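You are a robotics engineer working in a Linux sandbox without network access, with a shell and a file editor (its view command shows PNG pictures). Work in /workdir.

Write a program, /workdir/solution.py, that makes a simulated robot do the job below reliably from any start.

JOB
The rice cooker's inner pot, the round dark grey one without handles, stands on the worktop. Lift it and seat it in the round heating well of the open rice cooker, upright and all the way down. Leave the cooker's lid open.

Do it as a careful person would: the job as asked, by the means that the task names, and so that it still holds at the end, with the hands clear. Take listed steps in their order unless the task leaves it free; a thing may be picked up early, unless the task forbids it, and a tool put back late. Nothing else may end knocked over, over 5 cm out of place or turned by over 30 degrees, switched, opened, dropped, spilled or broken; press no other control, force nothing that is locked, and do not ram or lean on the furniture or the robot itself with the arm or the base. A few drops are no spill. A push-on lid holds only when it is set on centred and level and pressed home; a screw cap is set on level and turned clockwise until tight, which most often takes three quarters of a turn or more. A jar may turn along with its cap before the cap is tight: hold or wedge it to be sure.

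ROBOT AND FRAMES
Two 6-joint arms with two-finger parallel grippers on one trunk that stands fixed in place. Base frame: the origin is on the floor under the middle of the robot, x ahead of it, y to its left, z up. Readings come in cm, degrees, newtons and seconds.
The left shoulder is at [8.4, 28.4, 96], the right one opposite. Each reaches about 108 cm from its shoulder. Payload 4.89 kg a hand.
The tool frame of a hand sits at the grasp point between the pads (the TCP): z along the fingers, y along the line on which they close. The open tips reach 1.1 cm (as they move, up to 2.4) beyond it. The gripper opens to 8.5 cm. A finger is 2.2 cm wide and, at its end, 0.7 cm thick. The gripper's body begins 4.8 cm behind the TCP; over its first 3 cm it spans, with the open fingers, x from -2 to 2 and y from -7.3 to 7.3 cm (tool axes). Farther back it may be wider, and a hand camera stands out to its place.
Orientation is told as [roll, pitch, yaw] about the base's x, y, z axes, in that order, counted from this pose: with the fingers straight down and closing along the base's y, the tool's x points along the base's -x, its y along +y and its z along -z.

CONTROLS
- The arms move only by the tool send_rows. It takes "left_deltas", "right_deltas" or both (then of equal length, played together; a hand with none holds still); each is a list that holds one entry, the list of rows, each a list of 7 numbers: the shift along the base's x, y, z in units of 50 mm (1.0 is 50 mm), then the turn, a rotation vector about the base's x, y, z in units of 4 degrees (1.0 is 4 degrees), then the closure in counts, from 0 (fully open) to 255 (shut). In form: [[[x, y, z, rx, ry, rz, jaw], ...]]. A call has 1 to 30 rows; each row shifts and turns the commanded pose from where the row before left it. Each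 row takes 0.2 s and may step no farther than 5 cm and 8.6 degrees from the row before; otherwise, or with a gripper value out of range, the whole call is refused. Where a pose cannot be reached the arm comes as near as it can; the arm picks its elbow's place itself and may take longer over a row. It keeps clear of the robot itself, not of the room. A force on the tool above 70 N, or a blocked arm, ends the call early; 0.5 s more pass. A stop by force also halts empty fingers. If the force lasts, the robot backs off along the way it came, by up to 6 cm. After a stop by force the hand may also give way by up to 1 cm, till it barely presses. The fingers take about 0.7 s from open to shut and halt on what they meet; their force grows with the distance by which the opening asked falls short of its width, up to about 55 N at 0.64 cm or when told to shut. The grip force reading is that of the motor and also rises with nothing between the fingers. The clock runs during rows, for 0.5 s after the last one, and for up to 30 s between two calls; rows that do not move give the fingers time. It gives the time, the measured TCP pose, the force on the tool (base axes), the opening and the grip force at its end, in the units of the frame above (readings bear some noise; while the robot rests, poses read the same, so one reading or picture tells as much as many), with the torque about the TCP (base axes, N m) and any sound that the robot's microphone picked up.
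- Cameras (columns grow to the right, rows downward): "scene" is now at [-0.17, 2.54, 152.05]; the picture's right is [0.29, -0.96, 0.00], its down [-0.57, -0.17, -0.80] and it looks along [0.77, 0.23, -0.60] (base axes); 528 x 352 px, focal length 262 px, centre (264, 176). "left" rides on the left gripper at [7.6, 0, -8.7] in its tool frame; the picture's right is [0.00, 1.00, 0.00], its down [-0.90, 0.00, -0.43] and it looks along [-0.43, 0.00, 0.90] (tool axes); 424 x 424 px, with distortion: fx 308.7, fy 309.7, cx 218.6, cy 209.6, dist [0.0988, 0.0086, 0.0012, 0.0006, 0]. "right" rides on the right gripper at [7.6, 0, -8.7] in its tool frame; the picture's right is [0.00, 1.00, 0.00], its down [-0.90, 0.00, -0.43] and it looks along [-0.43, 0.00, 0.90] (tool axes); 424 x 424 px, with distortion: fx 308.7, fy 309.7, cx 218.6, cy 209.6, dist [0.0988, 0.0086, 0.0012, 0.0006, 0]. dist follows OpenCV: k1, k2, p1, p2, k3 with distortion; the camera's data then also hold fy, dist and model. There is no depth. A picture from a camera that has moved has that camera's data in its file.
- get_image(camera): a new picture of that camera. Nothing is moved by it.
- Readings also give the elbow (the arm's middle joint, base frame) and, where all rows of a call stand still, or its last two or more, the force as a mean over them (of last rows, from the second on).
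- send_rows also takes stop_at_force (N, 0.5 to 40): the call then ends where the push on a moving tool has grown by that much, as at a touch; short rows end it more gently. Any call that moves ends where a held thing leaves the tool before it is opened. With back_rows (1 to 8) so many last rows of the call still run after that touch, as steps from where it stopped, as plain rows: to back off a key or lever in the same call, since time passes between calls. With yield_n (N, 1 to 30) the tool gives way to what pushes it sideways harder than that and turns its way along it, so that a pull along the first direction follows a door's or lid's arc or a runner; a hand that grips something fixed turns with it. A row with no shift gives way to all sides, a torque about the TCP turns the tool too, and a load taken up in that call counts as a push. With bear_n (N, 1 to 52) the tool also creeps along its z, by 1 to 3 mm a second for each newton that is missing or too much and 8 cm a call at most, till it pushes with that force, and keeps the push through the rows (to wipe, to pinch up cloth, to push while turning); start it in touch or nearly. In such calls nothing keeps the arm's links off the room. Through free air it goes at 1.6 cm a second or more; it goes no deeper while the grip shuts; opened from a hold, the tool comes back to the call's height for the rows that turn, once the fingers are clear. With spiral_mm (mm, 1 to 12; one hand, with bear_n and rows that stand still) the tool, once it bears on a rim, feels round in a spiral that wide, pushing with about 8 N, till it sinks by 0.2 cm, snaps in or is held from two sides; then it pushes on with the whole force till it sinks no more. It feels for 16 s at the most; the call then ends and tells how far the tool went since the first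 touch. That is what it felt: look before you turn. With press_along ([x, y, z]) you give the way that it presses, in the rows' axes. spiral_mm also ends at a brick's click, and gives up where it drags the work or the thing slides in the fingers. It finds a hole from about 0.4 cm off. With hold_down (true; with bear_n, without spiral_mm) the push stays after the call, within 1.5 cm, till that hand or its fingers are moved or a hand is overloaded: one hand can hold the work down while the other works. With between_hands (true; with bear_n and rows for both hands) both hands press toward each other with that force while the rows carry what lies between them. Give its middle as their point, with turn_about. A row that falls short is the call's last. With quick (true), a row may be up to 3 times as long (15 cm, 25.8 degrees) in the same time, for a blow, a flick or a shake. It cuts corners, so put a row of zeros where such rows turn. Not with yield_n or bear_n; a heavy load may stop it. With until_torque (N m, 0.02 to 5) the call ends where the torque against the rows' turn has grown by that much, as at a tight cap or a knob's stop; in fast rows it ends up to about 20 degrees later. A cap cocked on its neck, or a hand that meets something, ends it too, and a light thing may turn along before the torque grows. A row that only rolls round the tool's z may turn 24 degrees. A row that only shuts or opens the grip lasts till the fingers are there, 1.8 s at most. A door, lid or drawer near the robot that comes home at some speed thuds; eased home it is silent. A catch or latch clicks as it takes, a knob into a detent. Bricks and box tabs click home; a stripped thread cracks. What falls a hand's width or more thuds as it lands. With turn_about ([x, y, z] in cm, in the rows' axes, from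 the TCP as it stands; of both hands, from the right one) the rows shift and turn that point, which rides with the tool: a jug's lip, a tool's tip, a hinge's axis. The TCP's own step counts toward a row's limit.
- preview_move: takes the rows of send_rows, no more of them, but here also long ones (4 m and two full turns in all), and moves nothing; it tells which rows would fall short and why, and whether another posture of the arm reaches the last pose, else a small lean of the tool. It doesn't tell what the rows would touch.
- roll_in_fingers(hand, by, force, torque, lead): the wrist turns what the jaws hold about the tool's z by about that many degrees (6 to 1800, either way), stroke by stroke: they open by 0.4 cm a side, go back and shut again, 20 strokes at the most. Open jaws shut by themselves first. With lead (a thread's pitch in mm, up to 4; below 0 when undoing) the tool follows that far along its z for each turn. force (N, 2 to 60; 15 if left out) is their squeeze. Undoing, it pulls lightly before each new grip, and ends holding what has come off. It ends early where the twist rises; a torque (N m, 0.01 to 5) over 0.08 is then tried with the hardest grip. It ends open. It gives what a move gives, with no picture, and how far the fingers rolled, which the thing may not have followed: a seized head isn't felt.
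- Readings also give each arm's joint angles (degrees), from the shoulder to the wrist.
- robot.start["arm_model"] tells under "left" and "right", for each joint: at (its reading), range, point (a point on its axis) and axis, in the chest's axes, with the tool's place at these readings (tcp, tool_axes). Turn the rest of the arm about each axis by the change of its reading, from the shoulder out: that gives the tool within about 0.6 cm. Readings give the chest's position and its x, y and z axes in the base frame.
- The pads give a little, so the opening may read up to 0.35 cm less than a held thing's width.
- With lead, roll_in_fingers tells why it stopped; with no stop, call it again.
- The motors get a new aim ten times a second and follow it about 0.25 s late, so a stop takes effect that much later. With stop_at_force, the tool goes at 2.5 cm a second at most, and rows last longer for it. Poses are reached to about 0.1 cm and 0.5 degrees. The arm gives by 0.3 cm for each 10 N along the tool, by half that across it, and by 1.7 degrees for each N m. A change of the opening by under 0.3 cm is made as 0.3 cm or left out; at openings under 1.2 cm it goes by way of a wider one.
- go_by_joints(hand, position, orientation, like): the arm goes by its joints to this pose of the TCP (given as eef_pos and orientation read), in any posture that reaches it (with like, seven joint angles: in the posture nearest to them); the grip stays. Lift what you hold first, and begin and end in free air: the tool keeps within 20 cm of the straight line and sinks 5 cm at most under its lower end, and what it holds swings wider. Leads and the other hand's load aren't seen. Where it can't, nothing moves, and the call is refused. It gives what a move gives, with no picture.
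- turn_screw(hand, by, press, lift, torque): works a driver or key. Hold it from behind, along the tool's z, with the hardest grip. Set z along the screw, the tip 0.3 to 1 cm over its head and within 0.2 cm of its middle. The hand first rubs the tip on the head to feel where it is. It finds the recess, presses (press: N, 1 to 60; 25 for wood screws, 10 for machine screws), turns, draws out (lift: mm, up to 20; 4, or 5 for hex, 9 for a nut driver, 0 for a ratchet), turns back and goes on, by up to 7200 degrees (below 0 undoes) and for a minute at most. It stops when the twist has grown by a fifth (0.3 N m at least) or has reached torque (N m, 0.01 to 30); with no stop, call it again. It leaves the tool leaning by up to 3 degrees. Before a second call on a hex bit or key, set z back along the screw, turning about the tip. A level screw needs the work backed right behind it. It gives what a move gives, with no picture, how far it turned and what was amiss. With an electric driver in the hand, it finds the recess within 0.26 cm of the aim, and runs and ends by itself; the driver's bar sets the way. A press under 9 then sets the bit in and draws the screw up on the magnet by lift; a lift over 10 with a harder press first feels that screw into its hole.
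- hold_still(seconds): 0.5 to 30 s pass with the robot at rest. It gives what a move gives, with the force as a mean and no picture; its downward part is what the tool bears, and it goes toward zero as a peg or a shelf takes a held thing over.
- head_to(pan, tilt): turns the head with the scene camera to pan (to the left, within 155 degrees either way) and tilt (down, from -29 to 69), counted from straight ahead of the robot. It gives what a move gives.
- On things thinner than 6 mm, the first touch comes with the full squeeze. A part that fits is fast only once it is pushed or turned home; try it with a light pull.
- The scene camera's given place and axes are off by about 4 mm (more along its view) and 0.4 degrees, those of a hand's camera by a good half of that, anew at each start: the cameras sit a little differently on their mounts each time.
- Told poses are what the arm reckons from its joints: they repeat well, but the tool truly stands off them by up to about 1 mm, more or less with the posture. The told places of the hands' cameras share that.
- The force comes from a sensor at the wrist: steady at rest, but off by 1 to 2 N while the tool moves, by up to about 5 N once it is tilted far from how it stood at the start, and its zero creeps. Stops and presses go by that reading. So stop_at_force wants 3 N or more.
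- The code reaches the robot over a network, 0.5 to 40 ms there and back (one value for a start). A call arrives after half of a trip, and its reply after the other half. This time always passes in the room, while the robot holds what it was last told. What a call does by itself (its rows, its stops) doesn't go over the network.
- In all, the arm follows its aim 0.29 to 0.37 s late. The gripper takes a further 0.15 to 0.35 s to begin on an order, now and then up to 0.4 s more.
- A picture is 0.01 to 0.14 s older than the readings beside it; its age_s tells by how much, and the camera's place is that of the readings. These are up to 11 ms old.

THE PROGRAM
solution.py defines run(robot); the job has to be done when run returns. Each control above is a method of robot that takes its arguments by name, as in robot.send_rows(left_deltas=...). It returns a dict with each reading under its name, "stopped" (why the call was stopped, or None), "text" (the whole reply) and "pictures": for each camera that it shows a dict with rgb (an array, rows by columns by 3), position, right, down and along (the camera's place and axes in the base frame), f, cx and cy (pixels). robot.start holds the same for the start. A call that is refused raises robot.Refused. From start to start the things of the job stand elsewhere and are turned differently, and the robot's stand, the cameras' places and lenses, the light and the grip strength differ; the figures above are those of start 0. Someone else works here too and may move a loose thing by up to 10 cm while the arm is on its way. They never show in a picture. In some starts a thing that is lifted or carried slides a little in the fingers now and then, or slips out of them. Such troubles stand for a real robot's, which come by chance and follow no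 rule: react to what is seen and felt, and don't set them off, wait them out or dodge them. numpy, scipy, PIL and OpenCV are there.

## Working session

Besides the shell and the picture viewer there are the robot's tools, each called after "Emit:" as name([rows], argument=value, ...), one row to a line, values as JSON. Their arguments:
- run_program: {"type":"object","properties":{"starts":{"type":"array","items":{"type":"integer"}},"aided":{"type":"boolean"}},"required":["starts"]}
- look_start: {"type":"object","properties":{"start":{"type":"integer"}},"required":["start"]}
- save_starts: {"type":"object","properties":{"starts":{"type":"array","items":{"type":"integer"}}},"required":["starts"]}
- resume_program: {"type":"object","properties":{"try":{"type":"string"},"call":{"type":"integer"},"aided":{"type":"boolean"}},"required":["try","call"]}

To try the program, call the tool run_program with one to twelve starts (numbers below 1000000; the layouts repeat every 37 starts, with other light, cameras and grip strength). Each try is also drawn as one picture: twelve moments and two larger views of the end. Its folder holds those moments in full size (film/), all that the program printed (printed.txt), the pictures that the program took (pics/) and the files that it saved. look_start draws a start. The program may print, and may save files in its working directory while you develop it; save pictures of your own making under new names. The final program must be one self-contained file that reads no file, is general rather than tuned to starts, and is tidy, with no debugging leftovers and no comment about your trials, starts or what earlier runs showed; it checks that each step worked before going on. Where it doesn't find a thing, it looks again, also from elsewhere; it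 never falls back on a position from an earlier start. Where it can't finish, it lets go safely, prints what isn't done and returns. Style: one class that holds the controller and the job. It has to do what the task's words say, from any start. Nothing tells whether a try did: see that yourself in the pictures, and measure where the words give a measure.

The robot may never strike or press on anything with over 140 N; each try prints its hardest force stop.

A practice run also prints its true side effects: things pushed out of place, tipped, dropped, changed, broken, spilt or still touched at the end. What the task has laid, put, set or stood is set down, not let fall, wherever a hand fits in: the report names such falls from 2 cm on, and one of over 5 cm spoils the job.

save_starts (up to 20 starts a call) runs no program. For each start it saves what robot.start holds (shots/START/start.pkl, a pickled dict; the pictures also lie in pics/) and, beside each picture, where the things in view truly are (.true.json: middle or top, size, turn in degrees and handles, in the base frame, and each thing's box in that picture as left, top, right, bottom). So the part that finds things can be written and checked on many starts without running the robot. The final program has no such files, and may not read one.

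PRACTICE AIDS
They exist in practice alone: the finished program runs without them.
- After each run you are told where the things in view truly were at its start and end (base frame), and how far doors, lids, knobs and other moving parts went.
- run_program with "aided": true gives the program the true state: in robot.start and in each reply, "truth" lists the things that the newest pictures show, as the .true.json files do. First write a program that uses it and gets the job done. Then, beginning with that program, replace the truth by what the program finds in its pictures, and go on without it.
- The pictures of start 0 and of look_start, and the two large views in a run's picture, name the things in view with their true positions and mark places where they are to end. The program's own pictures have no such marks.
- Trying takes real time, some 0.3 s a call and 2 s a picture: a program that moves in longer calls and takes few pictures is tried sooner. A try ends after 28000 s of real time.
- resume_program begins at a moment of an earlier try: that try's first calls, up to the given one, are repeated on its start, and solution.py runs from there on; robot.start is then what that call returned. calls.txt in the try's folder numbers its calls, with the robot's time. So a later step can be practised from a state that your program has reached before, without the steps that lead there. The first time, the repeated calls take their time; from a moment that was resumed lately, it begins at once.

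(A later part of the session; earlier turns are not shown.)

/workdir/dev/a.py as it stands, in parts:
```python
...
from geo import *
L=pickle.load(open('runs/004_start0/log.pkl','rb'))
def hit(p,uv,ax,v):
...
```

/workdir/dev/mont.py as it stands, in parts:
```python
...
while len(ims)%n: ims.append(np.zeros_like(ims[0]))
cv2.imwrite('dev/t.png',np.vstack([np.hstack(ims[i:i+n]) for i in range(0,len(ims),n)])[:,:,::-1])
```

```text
truly, parts that move: rice cooker cook key slides from 0 (shut) to 3 (open) mm: -0 at the start, -0 to -0 on the way, -0 at the end; rice cooker stop key slides from 0 (shut) to 3 (open) mm: -0 at the start, -0 to -0 on the way, -0 at the end; rice cooker lid turns from 0 (shut) to 92 (open) degrees: 91.5 at the start, 91.5 to 91.5 on the way, 91.5 at the end
7.2, 114.9] tilt 2 yaw -159.0 z [107.4, 122.5] | cooker [85.1, 47.1, 97.0] tilt 0 yaw -45.0 z [87.0, 107.1]
left t 36.3 p [71.45, 33.37, 122.89] o [0.3, 0.2, -86.4] F [0.0, -0.3, -3.3] T [-0.02, 0.32, -0.04] gap 0.36 51.0 J [-4.1, 24.0, 0.0, 47.9, 72.1, 90.1, -90.5] stop None pics []
   TRUE 12 near cooker pot [81.7, 35.5, 115.1] tilt 1 yaw -133.0 z [107.6, 122.5] | cooker [85.1, 47.1, 97.0] tilt 0 yaw -45.0 z [87.0, 107.1]
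   TRUE 13 near cooker pot [81.7, 35.5, 115.1] tilt 1 yaw -133.0 z [107.6, 122.5] | cooker [85.1, 47.1, 97.0] tilt 0 yaw -45.0 z [87.0, 107.1]
left t 42.0 p [74.66, 44.82, 122.82] o [0.1, 0.0, -86.4] F [0.6, -0.5, -3.4] T [0.01, 0.42, -0.02] gap 0.36 51.1 J [-13.6, 29.2, 0.0, 40.0, 69.3, 90.0, -100.0] stop None pics []
   TRUE 14 over cooker pot [84.9, 46.9, 115.0] tilt 2 yaw -133.0 z [107.5, 122.5] | cooker [85.1, 47.1, 97.0] tilt 0 yaw -45.0 z [87.0, 107.1]
   TRUE 15 over cooker pot [84.9, 46.9, 115.0] tilt 2 yaw -133.0 z [107.5, 122.5] | cooker [85.1, 47.1, 97.0] tilt 0 yaw -45.0 z [87.0, 107.1]
left t 45.5 p [74.81, 44.97, 116.06] o [-0.1, 0.0, -86.4] F [0.5, 0.1, -3.1] T [-0.09, 0.41, -0.01] gap 0.36 51.4 J [-13.7, 26.3, 0.0, 54.6, 80.9, 90.0, -100.1] stop None pics []
   TRUE 16 half cooker pot [85.0, 47.1, 108.2] tilt 2 yaw -133.0 z [100.6, 115.7] | cooker [85.1, 47.1, 97.0] tilt 0 yaw -45.0 z [87.0, 107.1]
left t 49.7 p [74.84, 45.02, 108.3] o [0.0, 0.0, -86.4] F [0.7, 0.1, -1.6] T [-0.09, 0.42, -0.02] gap 0.36 51.3 J [-13.7, 25.7, 0.0, 66.8, 92.5, 90.0, -100.1] stop stopped in row 19 (left hand): the force on the tool changed by as much as was asked; the commanded pose now lies on the row's line, as far along as the tool got pics []
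   TRUE 17 down cooker pot [85.1, 47.1, 100.4] tilt 2 yaw -133.0 z [92.9, 108.0] | cooker [85.1, 47.1, 97.0] tilt 0 yaw -45.0 z [87.0, 107.1]
left t 51.6 p [74.87, 45.02, 108.34] o [0.0, 0.0, -86.5] F [2.2, 0.1, 1.2] T [-0.02, 0.02, -0.04] gap 1.08 0.0 J [-13.7, 25.8, 0.0, 66.8, 92.5, 90.0, -100.2] stop None pics []
left t 53.5 p [74.79, 45.0, 114.23] o [0.0, 0.0, -86.4] F [0.0, 0.0, -0.3] T [0.0, -0.02, -0.03] gap 1.08 0.1 J [-13.7, 25.9, 0.0, 57.9, 83.8, 90.0, -100.1] stop None pics []
left t 56.8 p [74.01, 46.31, 122.06] o [-0.3, -0.2, 3.8] F [0.8, 0.5, -0.2] T [-0.09, 0.1, -0.04] gap 8.52 0.0 J [-15.1, 27.4, 0.0, 44.0, 71.6, 89.7, -11.3] stop None pics []
   TRUE 18 done cooker pot [84.8, 47.0, 98.6] tilt 0 yaw -132.0 z [91.5, 105.8] | cooker [85.1, 47.1, 97.0] tilt 0 yaw -45.0 z [87.0, 107.1]

start 8: the program ran to its end; ended at 52 s after 37 calls; force stops 1, the hardest at 70 N; side effects: freezer door is still touched; picture: runs/009_start8/film.png
truly, at the start (base frame, cm): rice cooker pot middle [72.7, 1.2, 94.1], turned -164.0 degrees; rice cooker cook key middle [72.8, 38.3, 100.7], slid to -0.0 (shut 0.0, open 0.3); rice cooker stop key middle [76.4, 34.8, 100.7], slid to -0.0 (shut 0.0, open 0.3); rice cooker middle [85.1, 47.1, 97.0], turned -45.0 degrees
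truly, at the end (base frame, cm): rice cooker pot middle [85.0, 46.9, 98.6], turned -132.0 degrees; rice cooker well top [85.0, 47.0, 91.5], turned -45.0 degrees; rice cooker cook key middle [72.8, 38.3, 100.7], slid to -0.0 (shut 0.0, open 0.3); rice cooker stop key middle [76.4, 34.8, 100.7], slid to -0.0 (shut 0.0, open 0.3); rice cooker lid middle [96.1, 58.1, 121.6], turned to 91.5 degrees (shut 0.0, open 92.0); rice cooker middle [85.1, 47.1, 97.0], turned -45.0 degrees
truly, parts that move: rice cooker cook key slides from 0 (shut) to 3 (open) mm: -0 at the start, -0 to -0 on the way, -0 at the end; rice cooker stop key slides from 0 (shut) to 3 (open) mm: -0 at the start, -0 to -0 on the way, -0 at the end; rice cooker lid turns from 0 (shut) to 92 (open) degrees: 91.5 at the start, 91.5 to 91.5 on the way, 91.5 at the end
t 1 yaw -166.0 z [107.7, 122.5]
   TRUE 9 high cooker pot [73.0, 3.8, 115.1] tilt 1 yaw -166.0 z [107.7, 122.5]
left t 31.3 p [71.58, 35.29, 122.9] o [-0.1, 0.0, -86.7] F [0.0, -0.5, -3.9] T [0.06, 0.33, 0.0] gap 0.28 52.2 J [-5.9, 24.1, 0.0, 47.5, 71.5, 90.0, -92.6] stop None pics []
   TRUE 10 near cooker pot [81.8, 35.4, 115.1] tilt 2 yaw -132.0 z [107.5, 122.6] | cooker [85.1, 47.1, 97.0] tilt 0 yaw -45.0 z [87.0, 107.1]
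   TRUE 11 near cooker pot [81.8, 35.4, 115.0] tilt 2 yaw -132.0 z [107.5, 122.6] | cooker [85.1, 47.1, 97.0] tilt 0 yaw -45.0 z [87.0, 107.1]
left t 36.8 p [74.69, 46.79, 122.8] o [-0.1, 0.2, -86.4] F [0.3, -1.2, -4.0] T [0.18, 0.39, -0.01] gap 0.28 52.4 J [-15.1, 29.6, 0.0, 39.4, 68.9, 90.2, -101.6] stop None pics []
   TRUE 12 over cooker pot [85.0, 47.0, 114.9] tilt 2 yaw -131.0 z [107.4, 122.5] | cooker [85.1, 47.1, 97.0] tilt 0 yaw -45.0 z [87.0, 107.1]
   TRUE 13 over cooker pot [85.0, 47.0, 114.9] tilt 2 yaw -131.0 z [107.4, 122.5] | cooker [85.1, 47.1, 97.0] tilt 0 yaw -45.0 z [87.0, 107.1]
left t 40.2 p [74.77, 46.8, 116.0] o [0.0, 0.2, -86.4] F [1.0, -0.2, -3.8] T [0.02, 0.49, 0.01] gap 0.28 52.8 J [-15.1, 26.4, 0.0, 54.5, 81.0, 90.2, -101.6] stop None pics []
   TRUE 14 half cooker pot [85.1, 47.0, 108.2] tilt 2 yaw -131.0 z [100.6, 115.7] | cooker [85.1, 47.1, 97.0] tilt 0 yaw -45.0 z [87.0, 107.1]
left t 44.5 p [74.75, 46.8, 108.29] o [-0.1, -0.2, -86.4] F [1.2, 0.8, -2.5] T [-0.09, 0.45, 0.0] gap 0.28 52.2 J [-15.3, 25.8, 0.0, 66.8, 92.5, 89.8, -101.7] stop stopped in row 19 (left hand): the force on the tool changed by as much as was asked; the commanded pose now lies on the row's line, as far along as the tool got pics []
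   TRUE 15 down cooker pot [85.0, 46.9, 100.4] tilt 2 yaw -131.0 z [92.9, 108.0] | cooker [85.1, 47.1, 97.0] tilt 0 yaw -45.0 z [87.0, 107.1]
left t 46.4 p [74.89, 46.82, 108.34] o [0.0, -0.2, -86.5] F [2.7, 0.5, 0.2] T [-0.05, 0.09, -0.04] gap 1.08 0.0 J [-15.3, 25.9, 0.0, 66.5, 92.4, 89.8, -101.7] stop None pics []
left t 48.2 p [74.79, 46.79, 114.22] o [-0.1, -0.2, -86.4] F [0.7, 0.3, -1.2] T [-0.01, 0.1, -0.01] gap 1.08 0.0 J [-15.3, 26.1, 0.0, 57.7, 83.6, 89.8, -101.7] stop None pics []
left t 51.6 p [73.93, 46.27, 122.03] o [0.1, 0.1, 3.7] F [0.1, 0.7, -1.1] T [-0.08, 0.02, -0.01] gap 8.52 0.1 J [-14.9, 27.5, 0.0, 43.9, 71.3, 90.1, -11.2] stop None pics []
   TRUE 16 done cooker pot [85.0, 46.9, 98.6] tilt 0 yaw -132.0 z [91.5, 105.8] | cooker [85.1, 47.1, 97.0] tilt 0 yaw -45.0 z [87.0, 107.1]

start 9: the program ran to its end; ended at 55 s after 37 calls; force stops 0; side effects: none; picture: runs/009_start9/film.png
truly, at the start (base frame, cm): rice cooker pot middle [75.8, 0.5, 94.1], turned -7.0 degrees; rice cooker middle [85.1, 42.1, 97.0], turned -45.0 degrees; rice cooker lid middle [96.1, 53.0, 121.6], turned to 91.5 degrees (shut 0.0, open 92.0)
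truly, at the end (base frame, cm): rice cooker pot middle [84.8, 42.3, 98.6], turned 13.0 degrees; rice cooker well top [85.0, 42.0, 91.5], turned -45.0 degrees; rice cooker cook key middle [72.8, 33.3, 100.7], slid to -0.0 (shut 0.0, open 0.3); rice cooker stop key middle [76.4, 29.8, 100.7], slid to -0.0 (shut 0.0, open 0.3); rice cooker lid middle [96.1, 53.1, 121.6], turned to 91.5 degrees (shut 0.0, open 92.0); rice cooker middle [85.1, 42.1, 97.0], turned -45.0 degrees
truly, parts that move: rice cooker lid turns from 0 (shut) to 92 (open) degrees: 91.5 at the start, 91.5 to 91.5 on the way, 91.5 at the end; rice cooker cook key slides from 0 (shut) to 3 (open) mm: -0 at the start, -0 to -0 on the way, -0 at the end; rice cooker stop key slides from 0 (shut) to 3 (open) mm: -0 at the start, -0 to -0 on the way, -0 at the end
115.0] tilt 2 yaw -16.0 z [107.5, 122.5]
   TRUE 9 high cooker pot [75.4, 2.3, 115.0] tilt 2 yaw -16.0 z [107.5, 122.5]
left t 32.6 p [72.11, 31.77, 122.81] o [-0.1, 0.1, -90.2] F [-0.6, -0.5, -3.0] T [0.13, 0.25, 0.02] gap 0.29 47.4 J [-2.7, 25.8, 0.0, 45.1, 70.9, 90.1, -92.9] stop None pics []
   TRUE 10 near cooker pot [82.3, 30.3, 114.6] tilt 2 yaw 15.0 z [106.8, 122.3] | cooker [85.1, 42.1, 97.0] tilt 0 yaw -45.0 z [87.0, 107.1]
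   TRUE 11 near cooker pot [82.3, 30.3, 114.6] tilt 2 yaw 15.0 z [106.8, 122.3] | cooker [85.1, 42.1, 97.0] tilt 0 yaw -45.0 z [87.0, 107.1]
left t 39.1 p [74.75, 43.54, 122.91] o [-0.1, 0.1, -90.2] F [-0.4, -0.5, -3.3] T [0.11, 0.27, 0.01] gap 0.29 47.3 J [-12.5, 29.4, 0.0, 39.5, 68.9, 90.2, -102.6] stop None pics []
   TRUE 12 over cooker pot [84.9, 42.1, 114.3] tilt 3 yaw 15.0 z [106.4, 122.2] | cooker [85.1, 42.1, 97.0] tilt 0 yaw -45.0 z [87.0, 107.1]
   TRUE 13 over cooker pot [84.9, 42.1, 114.3] tilt 3 yaw 15.0 z [106.4, 122.2] | cooker [85.1, 42.1, 97.0] tilt 0 yaw -45.0 z [87.0, 107.1]
left t 42.7 p [74.76, 43.43, 116.1] o [-0.1, -0.2, -89.7] F [-0.1, -0.4, -2.3] T [0.1, 0.33, 0.02] gap 0.29 47.3 J [-12.5, 26.2, 0.0, 54.6, 80.7, 89.8, -102.2] stop None pics []
   TRUE 14 half cooker pot [84.9, 42.1, 107.5] tilt 3 yaw 15.0 z [99.6, 115.4] | cooker [85.1, 42.1, 97.0] tilt 0 yaw -45.0 z [87.0, 107.1]
left t 46.9 p [74.78, 43.42, 108.43] o [-0.1, 0.0, -89.7] F [0.7, -0.6, -1.1] T [0.08, 0.33, 0.02] gap 0.29 47.6 J [-12.4, 25.6, 0.0, 66.9, 92.4, 90.0, -102.1] stop stopped in row 18 (left hand): the force on the tool changed by as much as was asked; the commanded pose now lies on the row's line, as far along as the tool got pics []
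   TRUE 15 down cooker pot [84.9, 42.1, 99.9] tilt 3 yaw 15.0 z [91.9, 107.8] | cooker [85.1, 42.1, 97.0] tilt 0 yaw -45.0 z [87.0, 107.1]
left t 49.0 p [74.8, 43.42, 108.47] o [0.0, 0.0, -89.7] F [1.9, -0.6, 0.9] T [0.11, -0.02, -0.02] gap 1.09 0.1 J [-12.4, 25.6, 0.0, 66.8, 92.4, 90.0, -102.1] stop None pics []
left t 51.9 p [74.81, 43.39, 114.35] o [-0.1, 0.0, -89.7] F [0.4, 0.4, -0.1] T [-0.05, 0.06, -0.01] gap 1.09 0.1 J [-12.4, 25.9, 0.0, 57.7, 83.5, 90.0, -102.1] stop None pics []
left t 55.2 p [74.05, 41.98, 121.99] o [0.3, 0.0, -0.4] F [0.3, -0.2, -1.1] T [0.03, 0.05, -0.01] gap 8.51 0.1 J [-11.2, 27.3, 0.0, 44.2, 71.6, 90.3, -11.6] stop None pics []
   TRUE 16 done cooker pot [84.8, 42.3, 98.6] tilt 0 yaw 13.0 z [91.5, 105.8] | cooker [85.1, 42.1, 97.0] tilt 0 yaw -45.0 z [87.0, 107.1]

start 10: the program ran to its end; ended at 61 s after 42 calls; force stops 1, the hardest at 80 N; side effects: freezer door is still touched; picture: runs/009_start10/film.png
truly, at the start (base frame, cm): rice cooker pot middle [70.2, 10.3, 94.1], turned 85.0 degrees; rice cooker cook key middle [72.8, 38.3, 100.7], slid to -0.0 (shut 0.0, open 0.3); rice cooker middle [85.1, 47.1, 97.0], turned -45.0 degrees
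truly, at the end (base frame, cm): rice cooker pot middle [85.1, 46.9, 98.6], turned 105.0 degrees; rice cooker well top [85.0, 47.0, 91.5], turned -45.0 degrees; rice cooker cook key middle [72.8, 38.3, 100.7], slid to -0.0 (shut 0.0, open 0.3); rice cooker stop key middle [76.3, 34.8, 100.7], slid to -0.0 (shut 0.0, open 0.3); rice cooker lid middle [96.0, 58.1, 121.6], turned to 91.5 degrees (shut 0.0, open 92.0); rice cooker middle [85.1, 47.1, 97.0], turned -45.0 degrees
truly, parts that move: rice cooker cook key slides from 0 (shut) to 3 (open) mm: -0 at the start, -0 to -0 on the way, -0 at the end; rice cooker lid turns from 0 (shut) to 92 (open) degrees: 91.5 at the start, 91.5 to 91.5 on the way, 91.5 at the end; rice cooker stop key slides from 0 (shut) to 3 (open) mm: -0 at the start, -0 to -0 on the way, -0 at the end
, 115.0] tilt 1 yaw 77.0 z [107.6, 122.5]
   TRUE 11 high cooker pot [70.6, 5.2, 115.0] tilt 1 yaw 77.0 z [107.6, 122.5]
left t 39.3 p [70.72, 36.24, 122.83] o [-0.1, 0.0, -86.6] F [0.5, 0.1, -4.0] T [0.03, 0.42, -0.01] gap 0.39 60.5 J [-6.7, 22.5, 0.0, 50.0, 72.4, 90.1, -93.3] stop None pics []
   TRUE 12 near cooker pot [81.1, 35.5, 115.0] tilt 2 yaw 111.0 z [107.4, 122.6] | cooker [85.1, 47.1, 97.0] tilt 0 yaw -45.0 z [87.0, 107.1]
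   TRUE 13 near cooker pot [81.1, 35.5, 115.0] tilt 2 yaw 111.0 z [107.4, 122.6] | cooker [85.1, 47.1, 97.0] tilt 0 yaw -45.0 z [87.0, 107.1]
left t 45.0 p [74.74, 47.79, 122.87] o [-0.1, -0.2, -86.1] F [-0.2, -0.3, -4.2] T [0.08, 0.31, -0.01] gap 0.39 60.8 J [-16.0, 29.9, 0.0, 38.8, 68.6, 89.9, -102.1] stop None pics []
   TRUE 14 over cooker pot [85.2, 47.1, 115.0] tilt 2 yaw 112.0 z [107.5, 122.6] | cooker [85.1, 47.1, 97.0] tilt 0 yaw -45.0 z [87.0, 107.1]
   TRUE 15 over cooker pot [85.2, 47.1, 115.0] tilt 2 yaw 112.0 z [107.5, 122.6] | cooker [85.1, 47.1, 97.0] tilt 0 yaw -45.0 z [87.0, 107.1]
left t 48.5 p [74.6, 47.65, 116.05] o [0.0, -0.3, -86.6] F [0.1, 0.0, -3.6] T [0.04, 0.38, 0.02] gap 0.39 60.8 J [-16.0, 26.3, 0.0, 54.7, 80.9, 89.7, -102.6] stop None pics []
   TRUE 16 half cooker pot [85.1, 46.8, 108.3] tilt 2 yaw 111.0 z [100.8, 115.7] | cooker [85.1, 47.1, 97.0] tilt 0 yaw -45.0 z [87.0, 107.1]
left t 52.6 p [74.67, 47.63, 108.38] o [0.4, 0.2, -86.6] F [3.7, 0.0, -2.5] T [0.09, 0.41, -0.05] gap 0.39 60.6 J [-15.8, 25.4, 0.0, 67.3, 93.2, 90.2, -102.5] stop stopped in row 18 (left hand): the force on the tool changed by as much as was asked; the commanded pose now lies on the row's line, as far along as the tool got pics []
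   TRUE 17 down cooker pot [85.2, 46.9, 100.6] tilt 1 yaw 111.0 z [93.2, 108.1] | cooker [85.1, 47.1, 97.0] tilt 0 yaw -45.0 z [87.0, 107.1]
left t 54.9 p [74.63, 47.59, 108.42] o [0.0, 0.0, -86.7] F [2.4, 0.1, 0.9] T [0.0, 0.04, -0.03] gap 1.11 0.0 J [-15.9, 25.6, 0.0, 66.9, 92.6, 90.0, -102.5] stop None pics []
left t 57.6 p [74.68, 47.67, 114.21] o [0.4, 0.2, -86.1] F [0.6, 0.0, -0.5] T [0.02, 0.09, 0.0] gap 1.08 0.1 J [-15.9, 25.7, 0.0, 58.3, 84.5, 90.1, -102.0] stop None pics []
left t 60.9 p [74.09, 46.37, 122.0] o [0.3, 0.2, 3.5] F [0.5, 0.6, -0.7] T [-0.08, 0.09, -0.02] gap 8.52 0.0 J [-14.9, 27.9, 0.0, 43.3, 71.0, 90.4, -11.3] stop None pics []
   TRUE 18 done cooker pot [85.1, 46.9, 98.6] tilt 0 yaw 105.0 z [91.5, 105.8] | cooker [85.1, 47.1, 97.0] tilt 0 yaw -45.0 z [87.0, 107.1]

start 11: the program ran to its end; ended at 60 s after 42 calls; force stops 0; side effects: none; picture: runs/009_start11/film.png
truly, at the start (base frame, cm): rice cooker pot middle [75.8, 6.3, 94.1], turned 1.0 degrees; rice cooker cook key middle [77.8, 33.3, 100.7], slid to -0.0 (shut 0.0, open 0.3)
truly, at the end (base frame, cm): rice cooker pot middle [89.9, 42.0, 98.6], turned 36.0 degrees; rice cooker well top [90.0, 42.0, 91.5], turned -45.0 degrees; rice cooker cook key middle [77.8, 33.4, 100.7], slid to -0.0 (shut 0.0, open 0.3); rice cooker stop key middle [81.4, 29.8, 100.7], slid to -0.0 (shut 0.0, open 0.3); rice cooker lid middle [101.1, 53.0, 121.6], turned to 91.5 degrees (shut 0.0, open 92.0); rice cooker middle [90.1, 42.1, 97.0], turned -45.0 degrees
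truly, parts that move: rice cooker cook key slides from 0 (shut) to 3 (open) mm: -0 at the start, -0 to -0 on the way, -0 at the end; rice cooker lid turns from 0 (shut) to 92 (open) degrees: 91.5 at the start, 91.5 to 91.5 on the way, 91.5 at the end; rice cooker stop key slides from 0 (shut) to 3 (open) mm: -0 at the start, -0 to -0 on the way, -0 at the end
 1.6, 114.9] tilt 2 yaw 5.0 z [107.3, 122.5]
   TRUE 11 high cooker pot [76.6, 1.6, 114.9] tilt 2 yaw 5.0 z [107.3, 122.5]
left t 37.9 p [75.76, 29.68, 122.8] o [0.3, 0.3, -90.3] F [-0.1, -0.4, -3.2] T [0.04, 0.35, 0.0] gap 0.53 46.7 J [-0.8, 33.5, 0.0, 33.2, 67.0, 90.3, -91.1] stop None pics []
   TRUE 12 near cooker pot [86.2, 30.6, 115.0] tilt 2 yaw 38.0 z [107.5, 122.5] | cooker [90.1, 42.1, 97.0] tilt 0 yaw -45.0 z [87.0, 107.1]
   TRUE 13 near cooker pot [86.2, 30.6, 115.0] tilt 2 yaw 38.0 z [107.5, 122.5] | cooker [90.1, 42.1, 97.0] tilt 0 yaw -45.0 z [87.0, 107.1]
left t 44.5 p [79.57, 41.13, 122.77] o [0.3, 0.0, -89.9] F [-0.1, -0.1, -3.5] T [-0.03, 0.34, -0.01] gap 0.53 47.1 J [-9.8, 40.8, 0.0, 20.7, 61.8, 90.0, -99.7] stop None pics []
   TRUE 14 over cooker pot [90.1, 42.1, 115.0] tilt 2 yaw 38.0 z [107.5, 122.5] | cooker [90.1, 42.1, 97.0] tilt 0 yaw -45.0 z [87.0, 107.1]
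   TRUE 15 over cooker pot [90.1, 42.1, 115.0] tilt 2 yaw 38.0 z [107.5, 122.5] | cooker [90.1, 42.1, 97.0] tilt 0 yaw -45.0 z [87.0, 107.1]
left t 48.0 p [79.59, 41.16, 116.06] o [-0.3, 0.0, -89.9] F [-0.3, 0.0, -3.3] T [-0.04, 0.31, -0.01] gap 0.53 47.0 J [-9.8, 35.2, 0.0, 40.7, 75.6, 90.0, -99.7] stop None pics []
   TRUE 16 half cooker pot [90.0, 42.1, 108.2] tilt 2 yaw 38.0 z [100.5, 115.8] | cooker [90.1, 42.1, 97.0] tilt 0 yaw -45.0 z [87.0, 107.1]
left t 52.0 p [79.66, 41.18, 108.86] o [-0.1, 0.0, -89.9] F [2.7, 0.3, -3.2] T [-0.02, 0.28, -0.04] gap 0.53 47.1 J [-9.8, 33.2, 0.0, 54.6, 87.7, 90.0, -99.8] stop stopped in row 17 (left hand): the force on the tool changed by as much as was asked; the commanded pose now lies on the row's line, as far along as the tool got pics []
   TRUE 17 down cooker pot [90.1, 42.1, 101.0] tilt 2 yaw 38.0 z [93.3, 108.6] | cooker [90.1, 42.1, 97.0] tilt 0 yaw -45.0 z [87.0, 107.1]
left t 54.1 p [79.62, 41.16, 108.97] o [-0.1, 0.1, -89.9] F [0.3, 1.9, 2.6] T [-0.01, 0.02, -0.03] gap 1.07 0.2 J [-9.8, 33.2, 0.0, 54.4, 87.5, 90.1, -99.7] stop None pics []
left t 56.9 p [79.68, 41.15, 114.74] o [-0.1, 0.0, -89.9] F [0.0, 0.2, -0.1] T [-0.03, -0.01, -0.01] gap 1.07 0.0 J [-9.8, 34.6, 0.0, 43.6, 78.1, 90.0, -99.7] stop None pics []
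left t 60.2 p [78.99, 42.06, 121.98] o [0.3, -0.4, -0.1] F [-0.4, 0.4, 0.1] T [-0.06, -0.04, -0.02] gap 8.53 0.1 J [-10.6, 37.8, 0.0, 27.2, 65.4, 90.2, -10.7] stop None pics []
   TRUE 18 done cooker pot [89.9, 42.0, 98.6] tilt 0 yaw 36.0 z [91.5, 105.8] | cooker [90.1, 42.1, 97.0] tilt 0 yaw -45.0 z [87.0, 107.1]

start 12: the program ran to its end; ended at 57 s after 41 calls; force stops 0; side effects: none; picture: runs/009_start12/film.png
truly, at the start (base frame, cm): rice cooker pot middle [74.4, 13.2, 94.1], turned 17.0 degrees; rice cooker cook key middle [72.8, 43.3, 100.7], slid to -0.0 (shut 0.0, open 0.3)
truly, at the end (base frame, cm): rice cooker pot middle [85.2, 52.1, 98.6], turned 52.0 degrees; rice cooker well top [85.0, 52.0, 91.5], turned -45.0 degrees; rice cooker cook key middle [72.8, 43.3, 100.7], slid to -0.0 (shut 0.0, open 0.3); rice cooker stop key middle [76.4, 39.8, 100.7], slid to -0.0 (shut 0.0, open 0.3); rice cooker lid middle [96.1, 63.1, 121.6], turned to 91.5 degrees (shut 0.0, open 92.0); rice cooker middle [85.1, 52.1, 97.0], turned -45.0 degrees
truly, parts that move: rice cooker cook key slides from 0 (shut) to 3 (open) mm: -0 at the start, -0 to -0 on the way, -0 at the end; rice cooker lid turns from 0 (shut) to 92 (open) degrees: 91.5 at the start, 91.5 to 91.5 on the way, 91.5 at the end; rice cooker stop key slides from 0 (shut) to 3 (open) mm: -0 at the start, -0 to -0 on the way, -0 at the end
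4.3, 9.0, 114.8] tilt 2 yaw 17.0 z [107.3, 122.4]
   TRUE 11 high cooker pot [74.3, 9.0, 114.9] tilt 2 yaw 17.0 z [107.3, 122.4]
left t 35.8 p [72.02, 39.12, 122.91] o [0.3, -0.2, -82.6] F [0.2, -1.2, -3.7] T [0.13, 0.38, 0.0] gap 0.28 45.4 J [-9.3, 24.1, 0.0, 47.7, 72.1, 89.8, -91.9] stop None pics []
   TRUE 12 near cooker pot [82.3, 40.3, 115.1] tilt 2 yaw 52.0 z [107.5, 122.6] | cooker [85.1, 52.1, 97.0] tilt 0 yaw -45.0 z [87.0, 107.1]
   TRUE 13 near cooker pot [82.3, 40.3, 115.1] tilt 2 yaw 52.0 z [107.5, 122.6] | cooker [85.1, 52.1, 97.0] tilt 0 yaw -45.0 z [87.0, 107.1]
left t 41.6 p [74.79, 50.86, 122.86] o [-0.2, 0.5, -82.6] F [0.5, -0.8, -3.1] T [0.07, 0.42, 0.0] gap 0.28 44.7 J [-18.3, 30.7, 0.0, 37.5, 68.1, 90.6, -100.9] stop None pics []
   TRUE 14 over cooker pot [85.0, 52.1, 114.9] tilt 2 yaw 52.0 z [107.3, 122.6] | cooker [85.1, 52.1, 97.0] tilt 0 yaw -45.0 z [87.0, 107.1]
   TRUE 15 over cooker pot [85.0, 52.1, 114.9] tilt 2 yaw 52.0 z [107.3, 122.6] | cooker [85.1, 52.1, 97.0] tilt 0 yaw -45.0 z [87.0, 107.1]
left t 45.2 p [74.74, 50.86, 116.06] o [0.1, 0.0, -83.1] F [0.7, -0.3, -3.1] T [0.01, 0.46, 0.03] gap 0.28 45.1 J [-18.5, 27.0, 0.0, 53.6, 80.7, 90.0, -101.6] stop None pics []
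   TRUE 16 half cooker pot [85.0, 52.0, 108.2] tilt 2 yaw 52.0 z [100.6, 115.8] | cooker [85.1, 52.1, 97.0] tilt 0 yaw -45.0 z [87.0, 107.1]
left t 49.5 p [74.75, 50.9, 108.29] o [0.1, 0.0, -83.1] F [1.0, -0.9, -0.7] T [0.06, 0.39, 0.02] gap 0.28 44.9 J [-18.5, 26.2, 0.0, 66.2, 92.6, 90.0, -101.6] stop stopped in row 19 (left hand): the force on the tool changed by as much as was asked; the commanded pose now lies on the row's line, as far along as the tool got pics []
   TRUE 17 down cooker pot [85.0, 52.0, 100.4] tilt 2 yaw 52.0 z [92.8, 108.0] | cooker [85.1, 52.1, 97.0] tilt 0 yaw -45.0 z [87.0, 107.1]
left t 51.6 p [74.87, 50.84, 108.32] o [0.2, 0.0, -82.6] F [1.9, -0.8, 0.3] T [0.05, -0.04, 0.01] gap 1.08 0.0 J [-18.5, 26.3, 0.0, 66.0, 92.5, 89.9, -101.1] stop None pics []
left t 53.5 p [74.7, 50.89, 114.3] o [0.1, -0.1, -83.1] F [-0.4, -0.7, 0.2] T [0.11, -0.05, 0.0] gap 1.08 0.1 J [-18.6, 26.5, 0.0, 57.0, 83.6, 89.9, -101.7] stop None pics []
left t 56.9 p [74.05, 50.66, 121.94] o [0.0, -0.2, 7.2] F [0.6, -0.9, -1.4] T [0.12, 0.07, 0.01] gap 8.52 0.0 J [-18.5, 28.3, 0.0, 42.9, 71.3, 90.0, -11.3] stop None pics []
   TRUE 18 done cooker pot [85.2, 52.1, 98.6] tilt 0 yaw 52.0 z [91.5, 105.8] | cooker [85.1, 52.1, 97.0] tilt 0 yaw -45.0 z [87.0, 107.1]
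```

```bash
cd /workdir; for s in 1 3 5 6 9 11; do echo == $s; head -4 runs/009_start$s/printed.txt | grep right | cut -c1-330; done; for s in 7 9 10 11 12; do echo == $s; grep TRUE runs/009_start$s/printed.txt | cut -c1-60 | head -9; done
```

```text
== 1
right t 2.2 p [25.28, -23.16, 119.94] o [0.2, -0.2, 0.0] F [-0.2, -0.4, 0.6] T [0.06, -0.03, -0.01] gap 8.51 0.1 J [14.4, -34.0, 0.0, 104.9, 71.1, 89.9, 14.4] stop None pics []
right t 3.5 p [31.03, -31.84, 120.04] o [0.2, 0.0, 0.1] F [-0.1, 0.5, 0.0] T [-0.07, -0.02, -0.02] gap 8.51 0.0 J [-7.8, -33.7, 0.0, 104.5, 70.7, 89.8, -7.9] stop None pics []
right t 4.8 p [32.39, -39.02, 120.0] o [0.1, 0.1, 0.5] F [-0.8, 2.5, 1.1] T [-0.22, -0.15, 0.09] gap 8.51 0.1 J [-23.8, -34.3, 0.0, 104.7, 70.3, 90.0, -24.3] stop stopped in row 3 (right hand): the force on the tool passed its limit at 72 N (the readings are from after the stop); the commanded pose is now the measured one pics [
== 3
right t 2.3 p [26.37, -24.19, 119.93] o [0.2, -0.2, 0.1] F [0.3, 0.4, -0.5] T [-0.06, 0.06, 0.0] gap 8.52 0.0 J [11.3, -33.9, 0.0, 104.8, 71.1, 89.8, 11.2] stop None pics []
right t 3.5 p [31.32, -32.59, 120.05] o [0.2, 0.0, 0.1] F [-0.4, 0.8, 0.0] T [-0.12, -0.04, 0.01] gap 8.52 0.1 J [-9.5, -33.7, 0.0, 104.5, 70.7, 89.8, -9.6] stop None pics []
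right t 5.1 p [31.74, -35.68, 119.87] o [-4.3, -0.6, 3.5] F [-1.6, 5.3, 2.3] T [-0.48, -0.22, 0.26] gap 8.52 0.1 J [-12.5, -34.5, 0.0, 105.6, 72.9, 94.0, -16.0] stop stopped in row 3 (right hand): the force on the tool passed its limit at 90 N (the readings are from after the stop); the commanded pose is now the measured one pic
== 5
right t 2.1 p [22.05, -20.3, 119.97] o [0.1, 0.0, 0.0] F [0.2, 0.5, 0.5] T [-0.06, 0.07, 0.0] gap 8.5 0.0 J [23.7, -33.8, 0.0, 104.7, 70.9, 90.0, 23.7] stop None pics []
right t 3.6 p [30.16, -29.9, 120.08] o [-0.1, 0.0, 0.0] F [0.0, 0.2, 0.3] T [-0.02, 0.04, -0.01] gap 8.5 0.1 J [-3.1, -33.6, 0.0, 104.4, 70.7, 90.1, -3.1] stop None pics []
right t 5.3 p [31.37, -35.82, 119.82] o [-4.3, -1.0, 3.1] F [-0.6, 6.6, 1.9] T [-0.65, -0.13, 0.34] gap 8.5 0.0 J [-13.2, -35.4, 0.0, 106.2, 72.9, 93.9, -16.3] stop stopped in row 4 (right hand): the force on the tool passed its limit at 90 N (the readings are from after the stop); the commanded pose is now the measured one pics
== 6
right t 1.6 p [32.58, -46.56, 120.04] o [-0.2, 0.1, 0.0] F [-0.6, 0.3, -0.3] T [-0.05, -0.09, -0.02] gap 8.52 0.1 J [-39.4, -33.8, 0.0, 104.6, 70.9, 90.2, -39.3] stop None pics []
right t 3.3 p [31.7, -46.62, 119.99] o [-0.1, 0.0, 0.0] F [0.1, 0.9, -0.3] T [-0.09, 0.02, 0.01] gap 8.52 0.1 J [-41.1, -35.1, 0.0, 105.1, 70.1, 90.1, -41.0] stop stopped in row 2 (right hand): the arm was blocked (hand on something outside); the commanded pose is now the measured one pics []
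== 9
right t 2.3 p [25.95, -23.77, 119.94] o [0.2, -0.2, 0.0] F [0.5, -0.5, 0.4] T [0.06, 0.1, 0.0] gap 8.51 0.1 J [12.6, -33.9, 0.0, 104.7, 71.1, 89.9, 12.6] stop None pics []
right t 3.6 p [31.19, -32.28, 120.07] o [0.1, 0.1, 0.0] F [0.4, -0.9, 0.2] T [0.12, 0.07, 0.0] gap 8.51 0.1 J [-8.7, -33.7, 0.0, 104.4, 70.7, 89.9, -8.7] stop None pics []
right t 4.9 p [32.94, -41.99, 120.06] o [0.1, 0.0, 0.0] F [-0.1, -0.4, 0.2] T [0.06, 0.0, 0.01] gap 8.51 0.1 J [-29.9, -33.8, 0.0, 104.5, 70.7, 90.0, -29.9] stop None pics []
== 11
right t 2.3 p [25.74, -23.62, 119.95] o [0.2, -0.1, 0.0] F [0.9, 0.0, 0.6] T [-0.01, 0.14, -0.01] gap 8.53 0.1 J [13.1, -33.9, 0.0, 104.8, 71.0, 89.9, 13.1] stop None pics []
right t 3.6 p [31.17, -32.18, 120.03] o [0.2, 0.0, 0.0] F [0.4, -0.1, 0.0] T [-0.01, 0.07, 0.01] gap 8.53 0.1 J [-8.6, -33.7, 0.0, 104.5, 70.7, 89.8, -8.6] stop None pics []
right t 4.9 p [32.98, -41.98, 120.04] o [-0.4, 0.2, 0.1] F [0.6, 0.6, 0.0] T [-0.09, 0.09, 0.0] gap 8.53 0.0 J [-29.3, -33.6, 0.0, 104.5, 70.9, 90.4, -29.4] stop None pics []
== 7
   TRUE 0 parked cooker pot [72.3, 6.3, 94.1] tilt 0 yaw -16
   TRUE 1 well1 cooker pot [72.3, 6.3, 94.1] tilt 0 yaw -167
   TRUE 2 well2 cooker pot [72.3, 6.3, 94.1] tilt 0 yaw -167
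   TRUE 3 pot1 cooker pot [72.3, 6.3, 94.1] tilt 0 yaw -167.
   TRUE 4 pot2 cooker pot [72.3, 6.3, 94.1] tilt 0 yaw -167.
   TRUE 5 pot3 cooker pot [75.0, 12.8, 94.1] tilt 0 yaw -168
   TRUE 6 pot2 cooker pot [75.0, 12.8, 94.1] tilt 0 yaw -168
   TRUE 7 pot3 cooker pot [75.0, 12.8, 94.1] tilt 0 yaw -168
   TRUE 8 shut cooker pot [75.6, 14.4, 94.1] tilt 0 yaw -159
== 9
   TRUE 0 parked cooker pot [75.8, 0.5, 94.1] tilt 0 yaw -7.
   TRUE 1 well1 cooker pot [75.8, 0.5, 94.1] tilt 0 yaw -7.0
   TRUE 2 well2 cooker pot [75.8, 0.5, 94.1] tilt 0 yaw -7.0
   TRUE 3 pot1 cooker pot [75.8, 0.5, 94.1] tilt 0 yaw -7.0 
   TRUE 4 pot2 cooker pot [75.8, 0.5, 94.1] tilt 0 yaw -7.0 
   TRUE 5 pot3 cooker pot [75.8, 0.5, 94.1] tilt 0 yaw -7.0 
   TRUE 6 shut cooker pot [74.9, -0.7, 94.1] tilt 0 yaw -16.
   TRUE 7 lift cooker pot [74.6, -0.5, 97.0] tilt 2 yaw -16.
   TRUE 8 high cooker pot [75.4, 2.3, 115.0] tilt 2 yaw -16.
== 10
   TRUE 0 parked cooker pot [70.2, 10.3, 94.1] tilt 0 yaw 85
   TRUE 1 well1 cooker pot [70.2, 10.3, 94.1] tilt 0 yaw 85.
   TRUE 2 well2 cooker pot [70.2, 10.3, 94.1] tilt 0 yaw 85.
   TRUE 3 pot1 cooker pot [70.2, 10.3, 94.1] tilt 0 yaw 85.0
   TRUE 4 pot2 cooker pot [70.2, 10.3, 94.1] tilt 0 yaw 85.0
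   TRUE 5 pot3 cooker pot [70.5, 3.4, 94.1] tilt 0 yaw 85.0 
   TRUE 6 pot2 cooker pot [70.5, 3.4, 94.1] tilt 0 yaw 85.0 
   TRUE 7 pot3 cooker pot [70.5, 3.4, 94.1] tilt 0 yaw 85.0 
   TRUE 8 shut cooker pot [69.7, 2.1, 94.1] tilt 0 yaw 77.0 
== 11
   TRUE 0 parked cooker pot [75.8, 6.3, 94.1] tilt 0 yaw 1.0
   TRUE 1 well1 cooker pot [75.8, 6.3, 94.1] tilt 0 yaw 1.0 
   TRUE 2 well2 cooker pot [75.8, 6.3, 94.1] tilt 0 yaw 1.0 
   TRUE 3 pot1 cooker pot [75.8, 6.3, 94.1] tilt 0 yaw 1.0 z
   TRUE 4 pot2 cooker pot [75.8, 6.3, 94.1] tilt 0 yaw 1.0 z
   TRUE 5 pot3 cooker pot [75.3, -2.1, 94.1] tilt 0 yaw 1.0 
   TRUE 6 pot2 cooker pot [75.3, -2.1, 94.1] tilt 0 yaw 1.0 
   TRUE 7 pot3 cooker pot [75.3, -2.1, 94.1] tilt 0 yaw 1.0 
   TRUE 8 shut cooker pot [75.8, -1.4, 94.1] tilt 0 yaw 5.0 
== 12
   TRUE 0 parked cooker pot [74.4, 13.2, 94.1] tilt 0 yaw 17
   TRUE 1 well1 cooker pot [74.4, 13.2, 94.1] tilt 0 yaw 17.
   TRUE 2 well2 cooker pot [74.4, 13.2, 94.1] tilt 0 yaw 17.
   TRUE 3 pot1 cooker pot [74.4, 13.2, 94.1] tilt 0 yaw 17.0
   TRUE 4 pot2 cooker pot [74.4, 13.2, 94.1] tilt 0 yaw 17.0
   TRUE 5 pot3 cooker pot [74.0, 6.0, 94.1] tilt 0 yaw 18.0 
   TRUE 6 pot2 cooker pot [74.0, 6.0, 94.1] tilt 0 yaw 18.0 
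   TRUE 7 pot3 cooker pot [74.0, 6.0, 94.1] tilt 0 yaw 18.0 
   TRUE 8 shut cooker pot [73.9, 6.0, 94.1] tilt 0 yaw 17.0 
```

View /workdir/runs/009_start3/film.png

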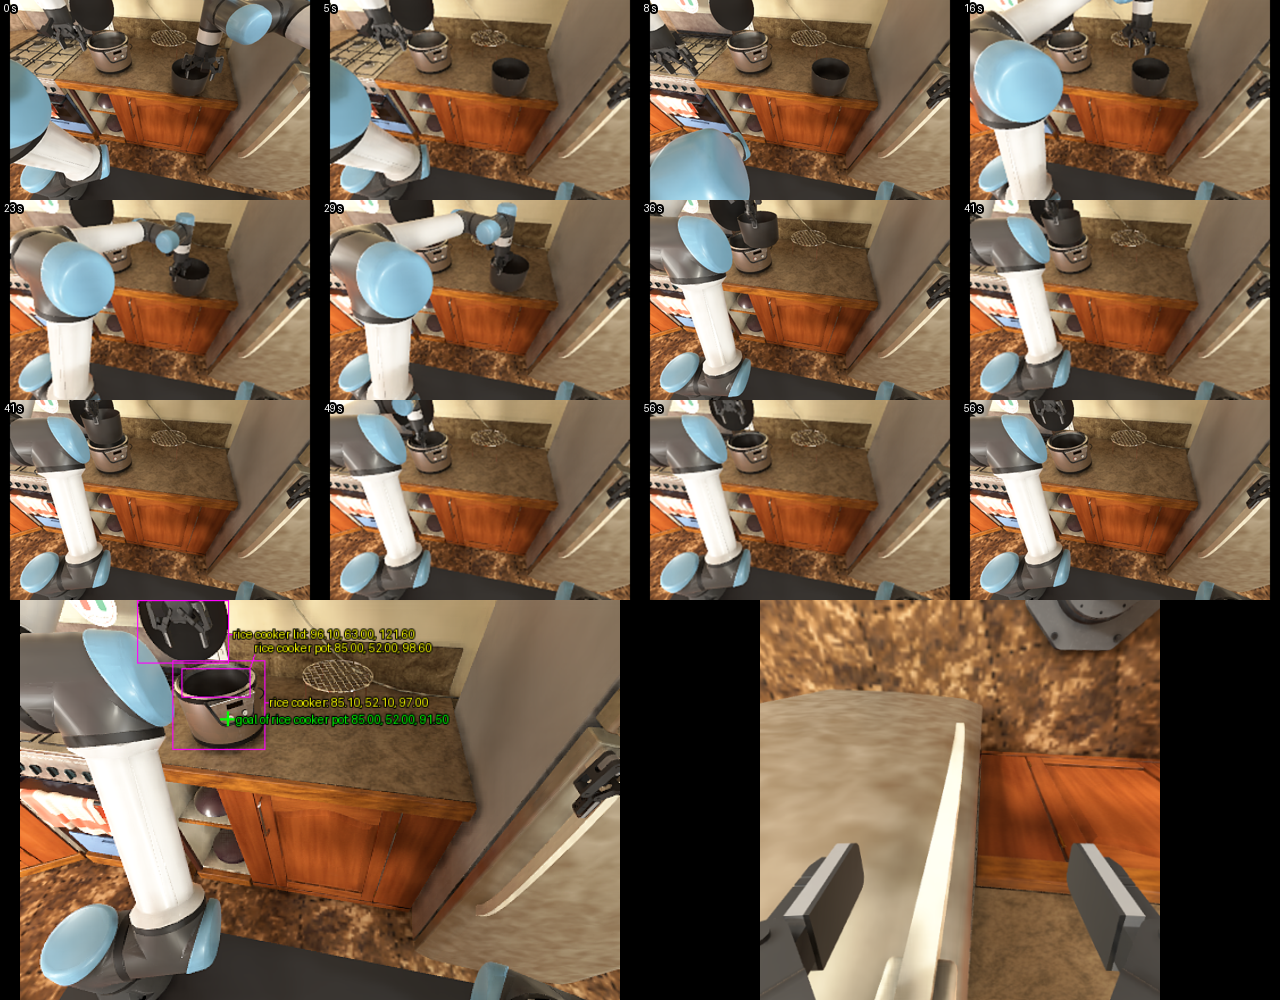

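```bash
cd /workdir; cat > dev/tagm.py <<'E'
import sys,pickle,glob,numpy as np,cv2,re
def load(pat):
    out={}
    for d in sorted(glob.glob(pat),key=lambda s:[int(x) for x in re.findall(r'\d+',s)]):
        try: out[d]=pickle.load(open(d+'/log.pkl','rb'))
        except FileNotFoundError: pass
    return out
def sheet(ims,path='dev/t.png',width=1750):
    H=max(i.shape[0] for i in ims);W=max(i.shape[1] for i in ims)
    ims=[np.pad(i,((0,H-i.shape[0]),(0,W-i.shape[1]),(0,0))) for i in ims]
    n=min(len(ims),max(1,width//W))
    while len(ims)%n: ims.append(np.zeros_like(ims[0]))
    cv2.imwrite(path,np.vstack([np.hstack(ims[i:i+n]) for i in range(0,len(ims),n)])[:,:,::-1])
if __name__=='__main__':
    ims=[]
    for d,L in load(sys.argv[1]).items():
        for tag in sys.argv[2].split(','):
            es=[e for e in L if e['tag']==tag and (e['cam']=='scene')==(sys.argv[3]=='scene')]
            if not es: continue
            sc=float(sys.argv[4]) if len(sys.argv)>4 else 1
            im=cv2.resize(es[0]['pic']['rgb'],None,fx=sc,fy=sc,interpolation=cv2.INTER_AREA); cv2.putText(im,d.split('start')[1]+' '+tag,(5,20),0,0.6,(0,255,0),2); ims.append(im)
    sheet(ims)
E
python3 dev/tagm.py 'runs/009_*' over hand
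```

```text
(no output)
```

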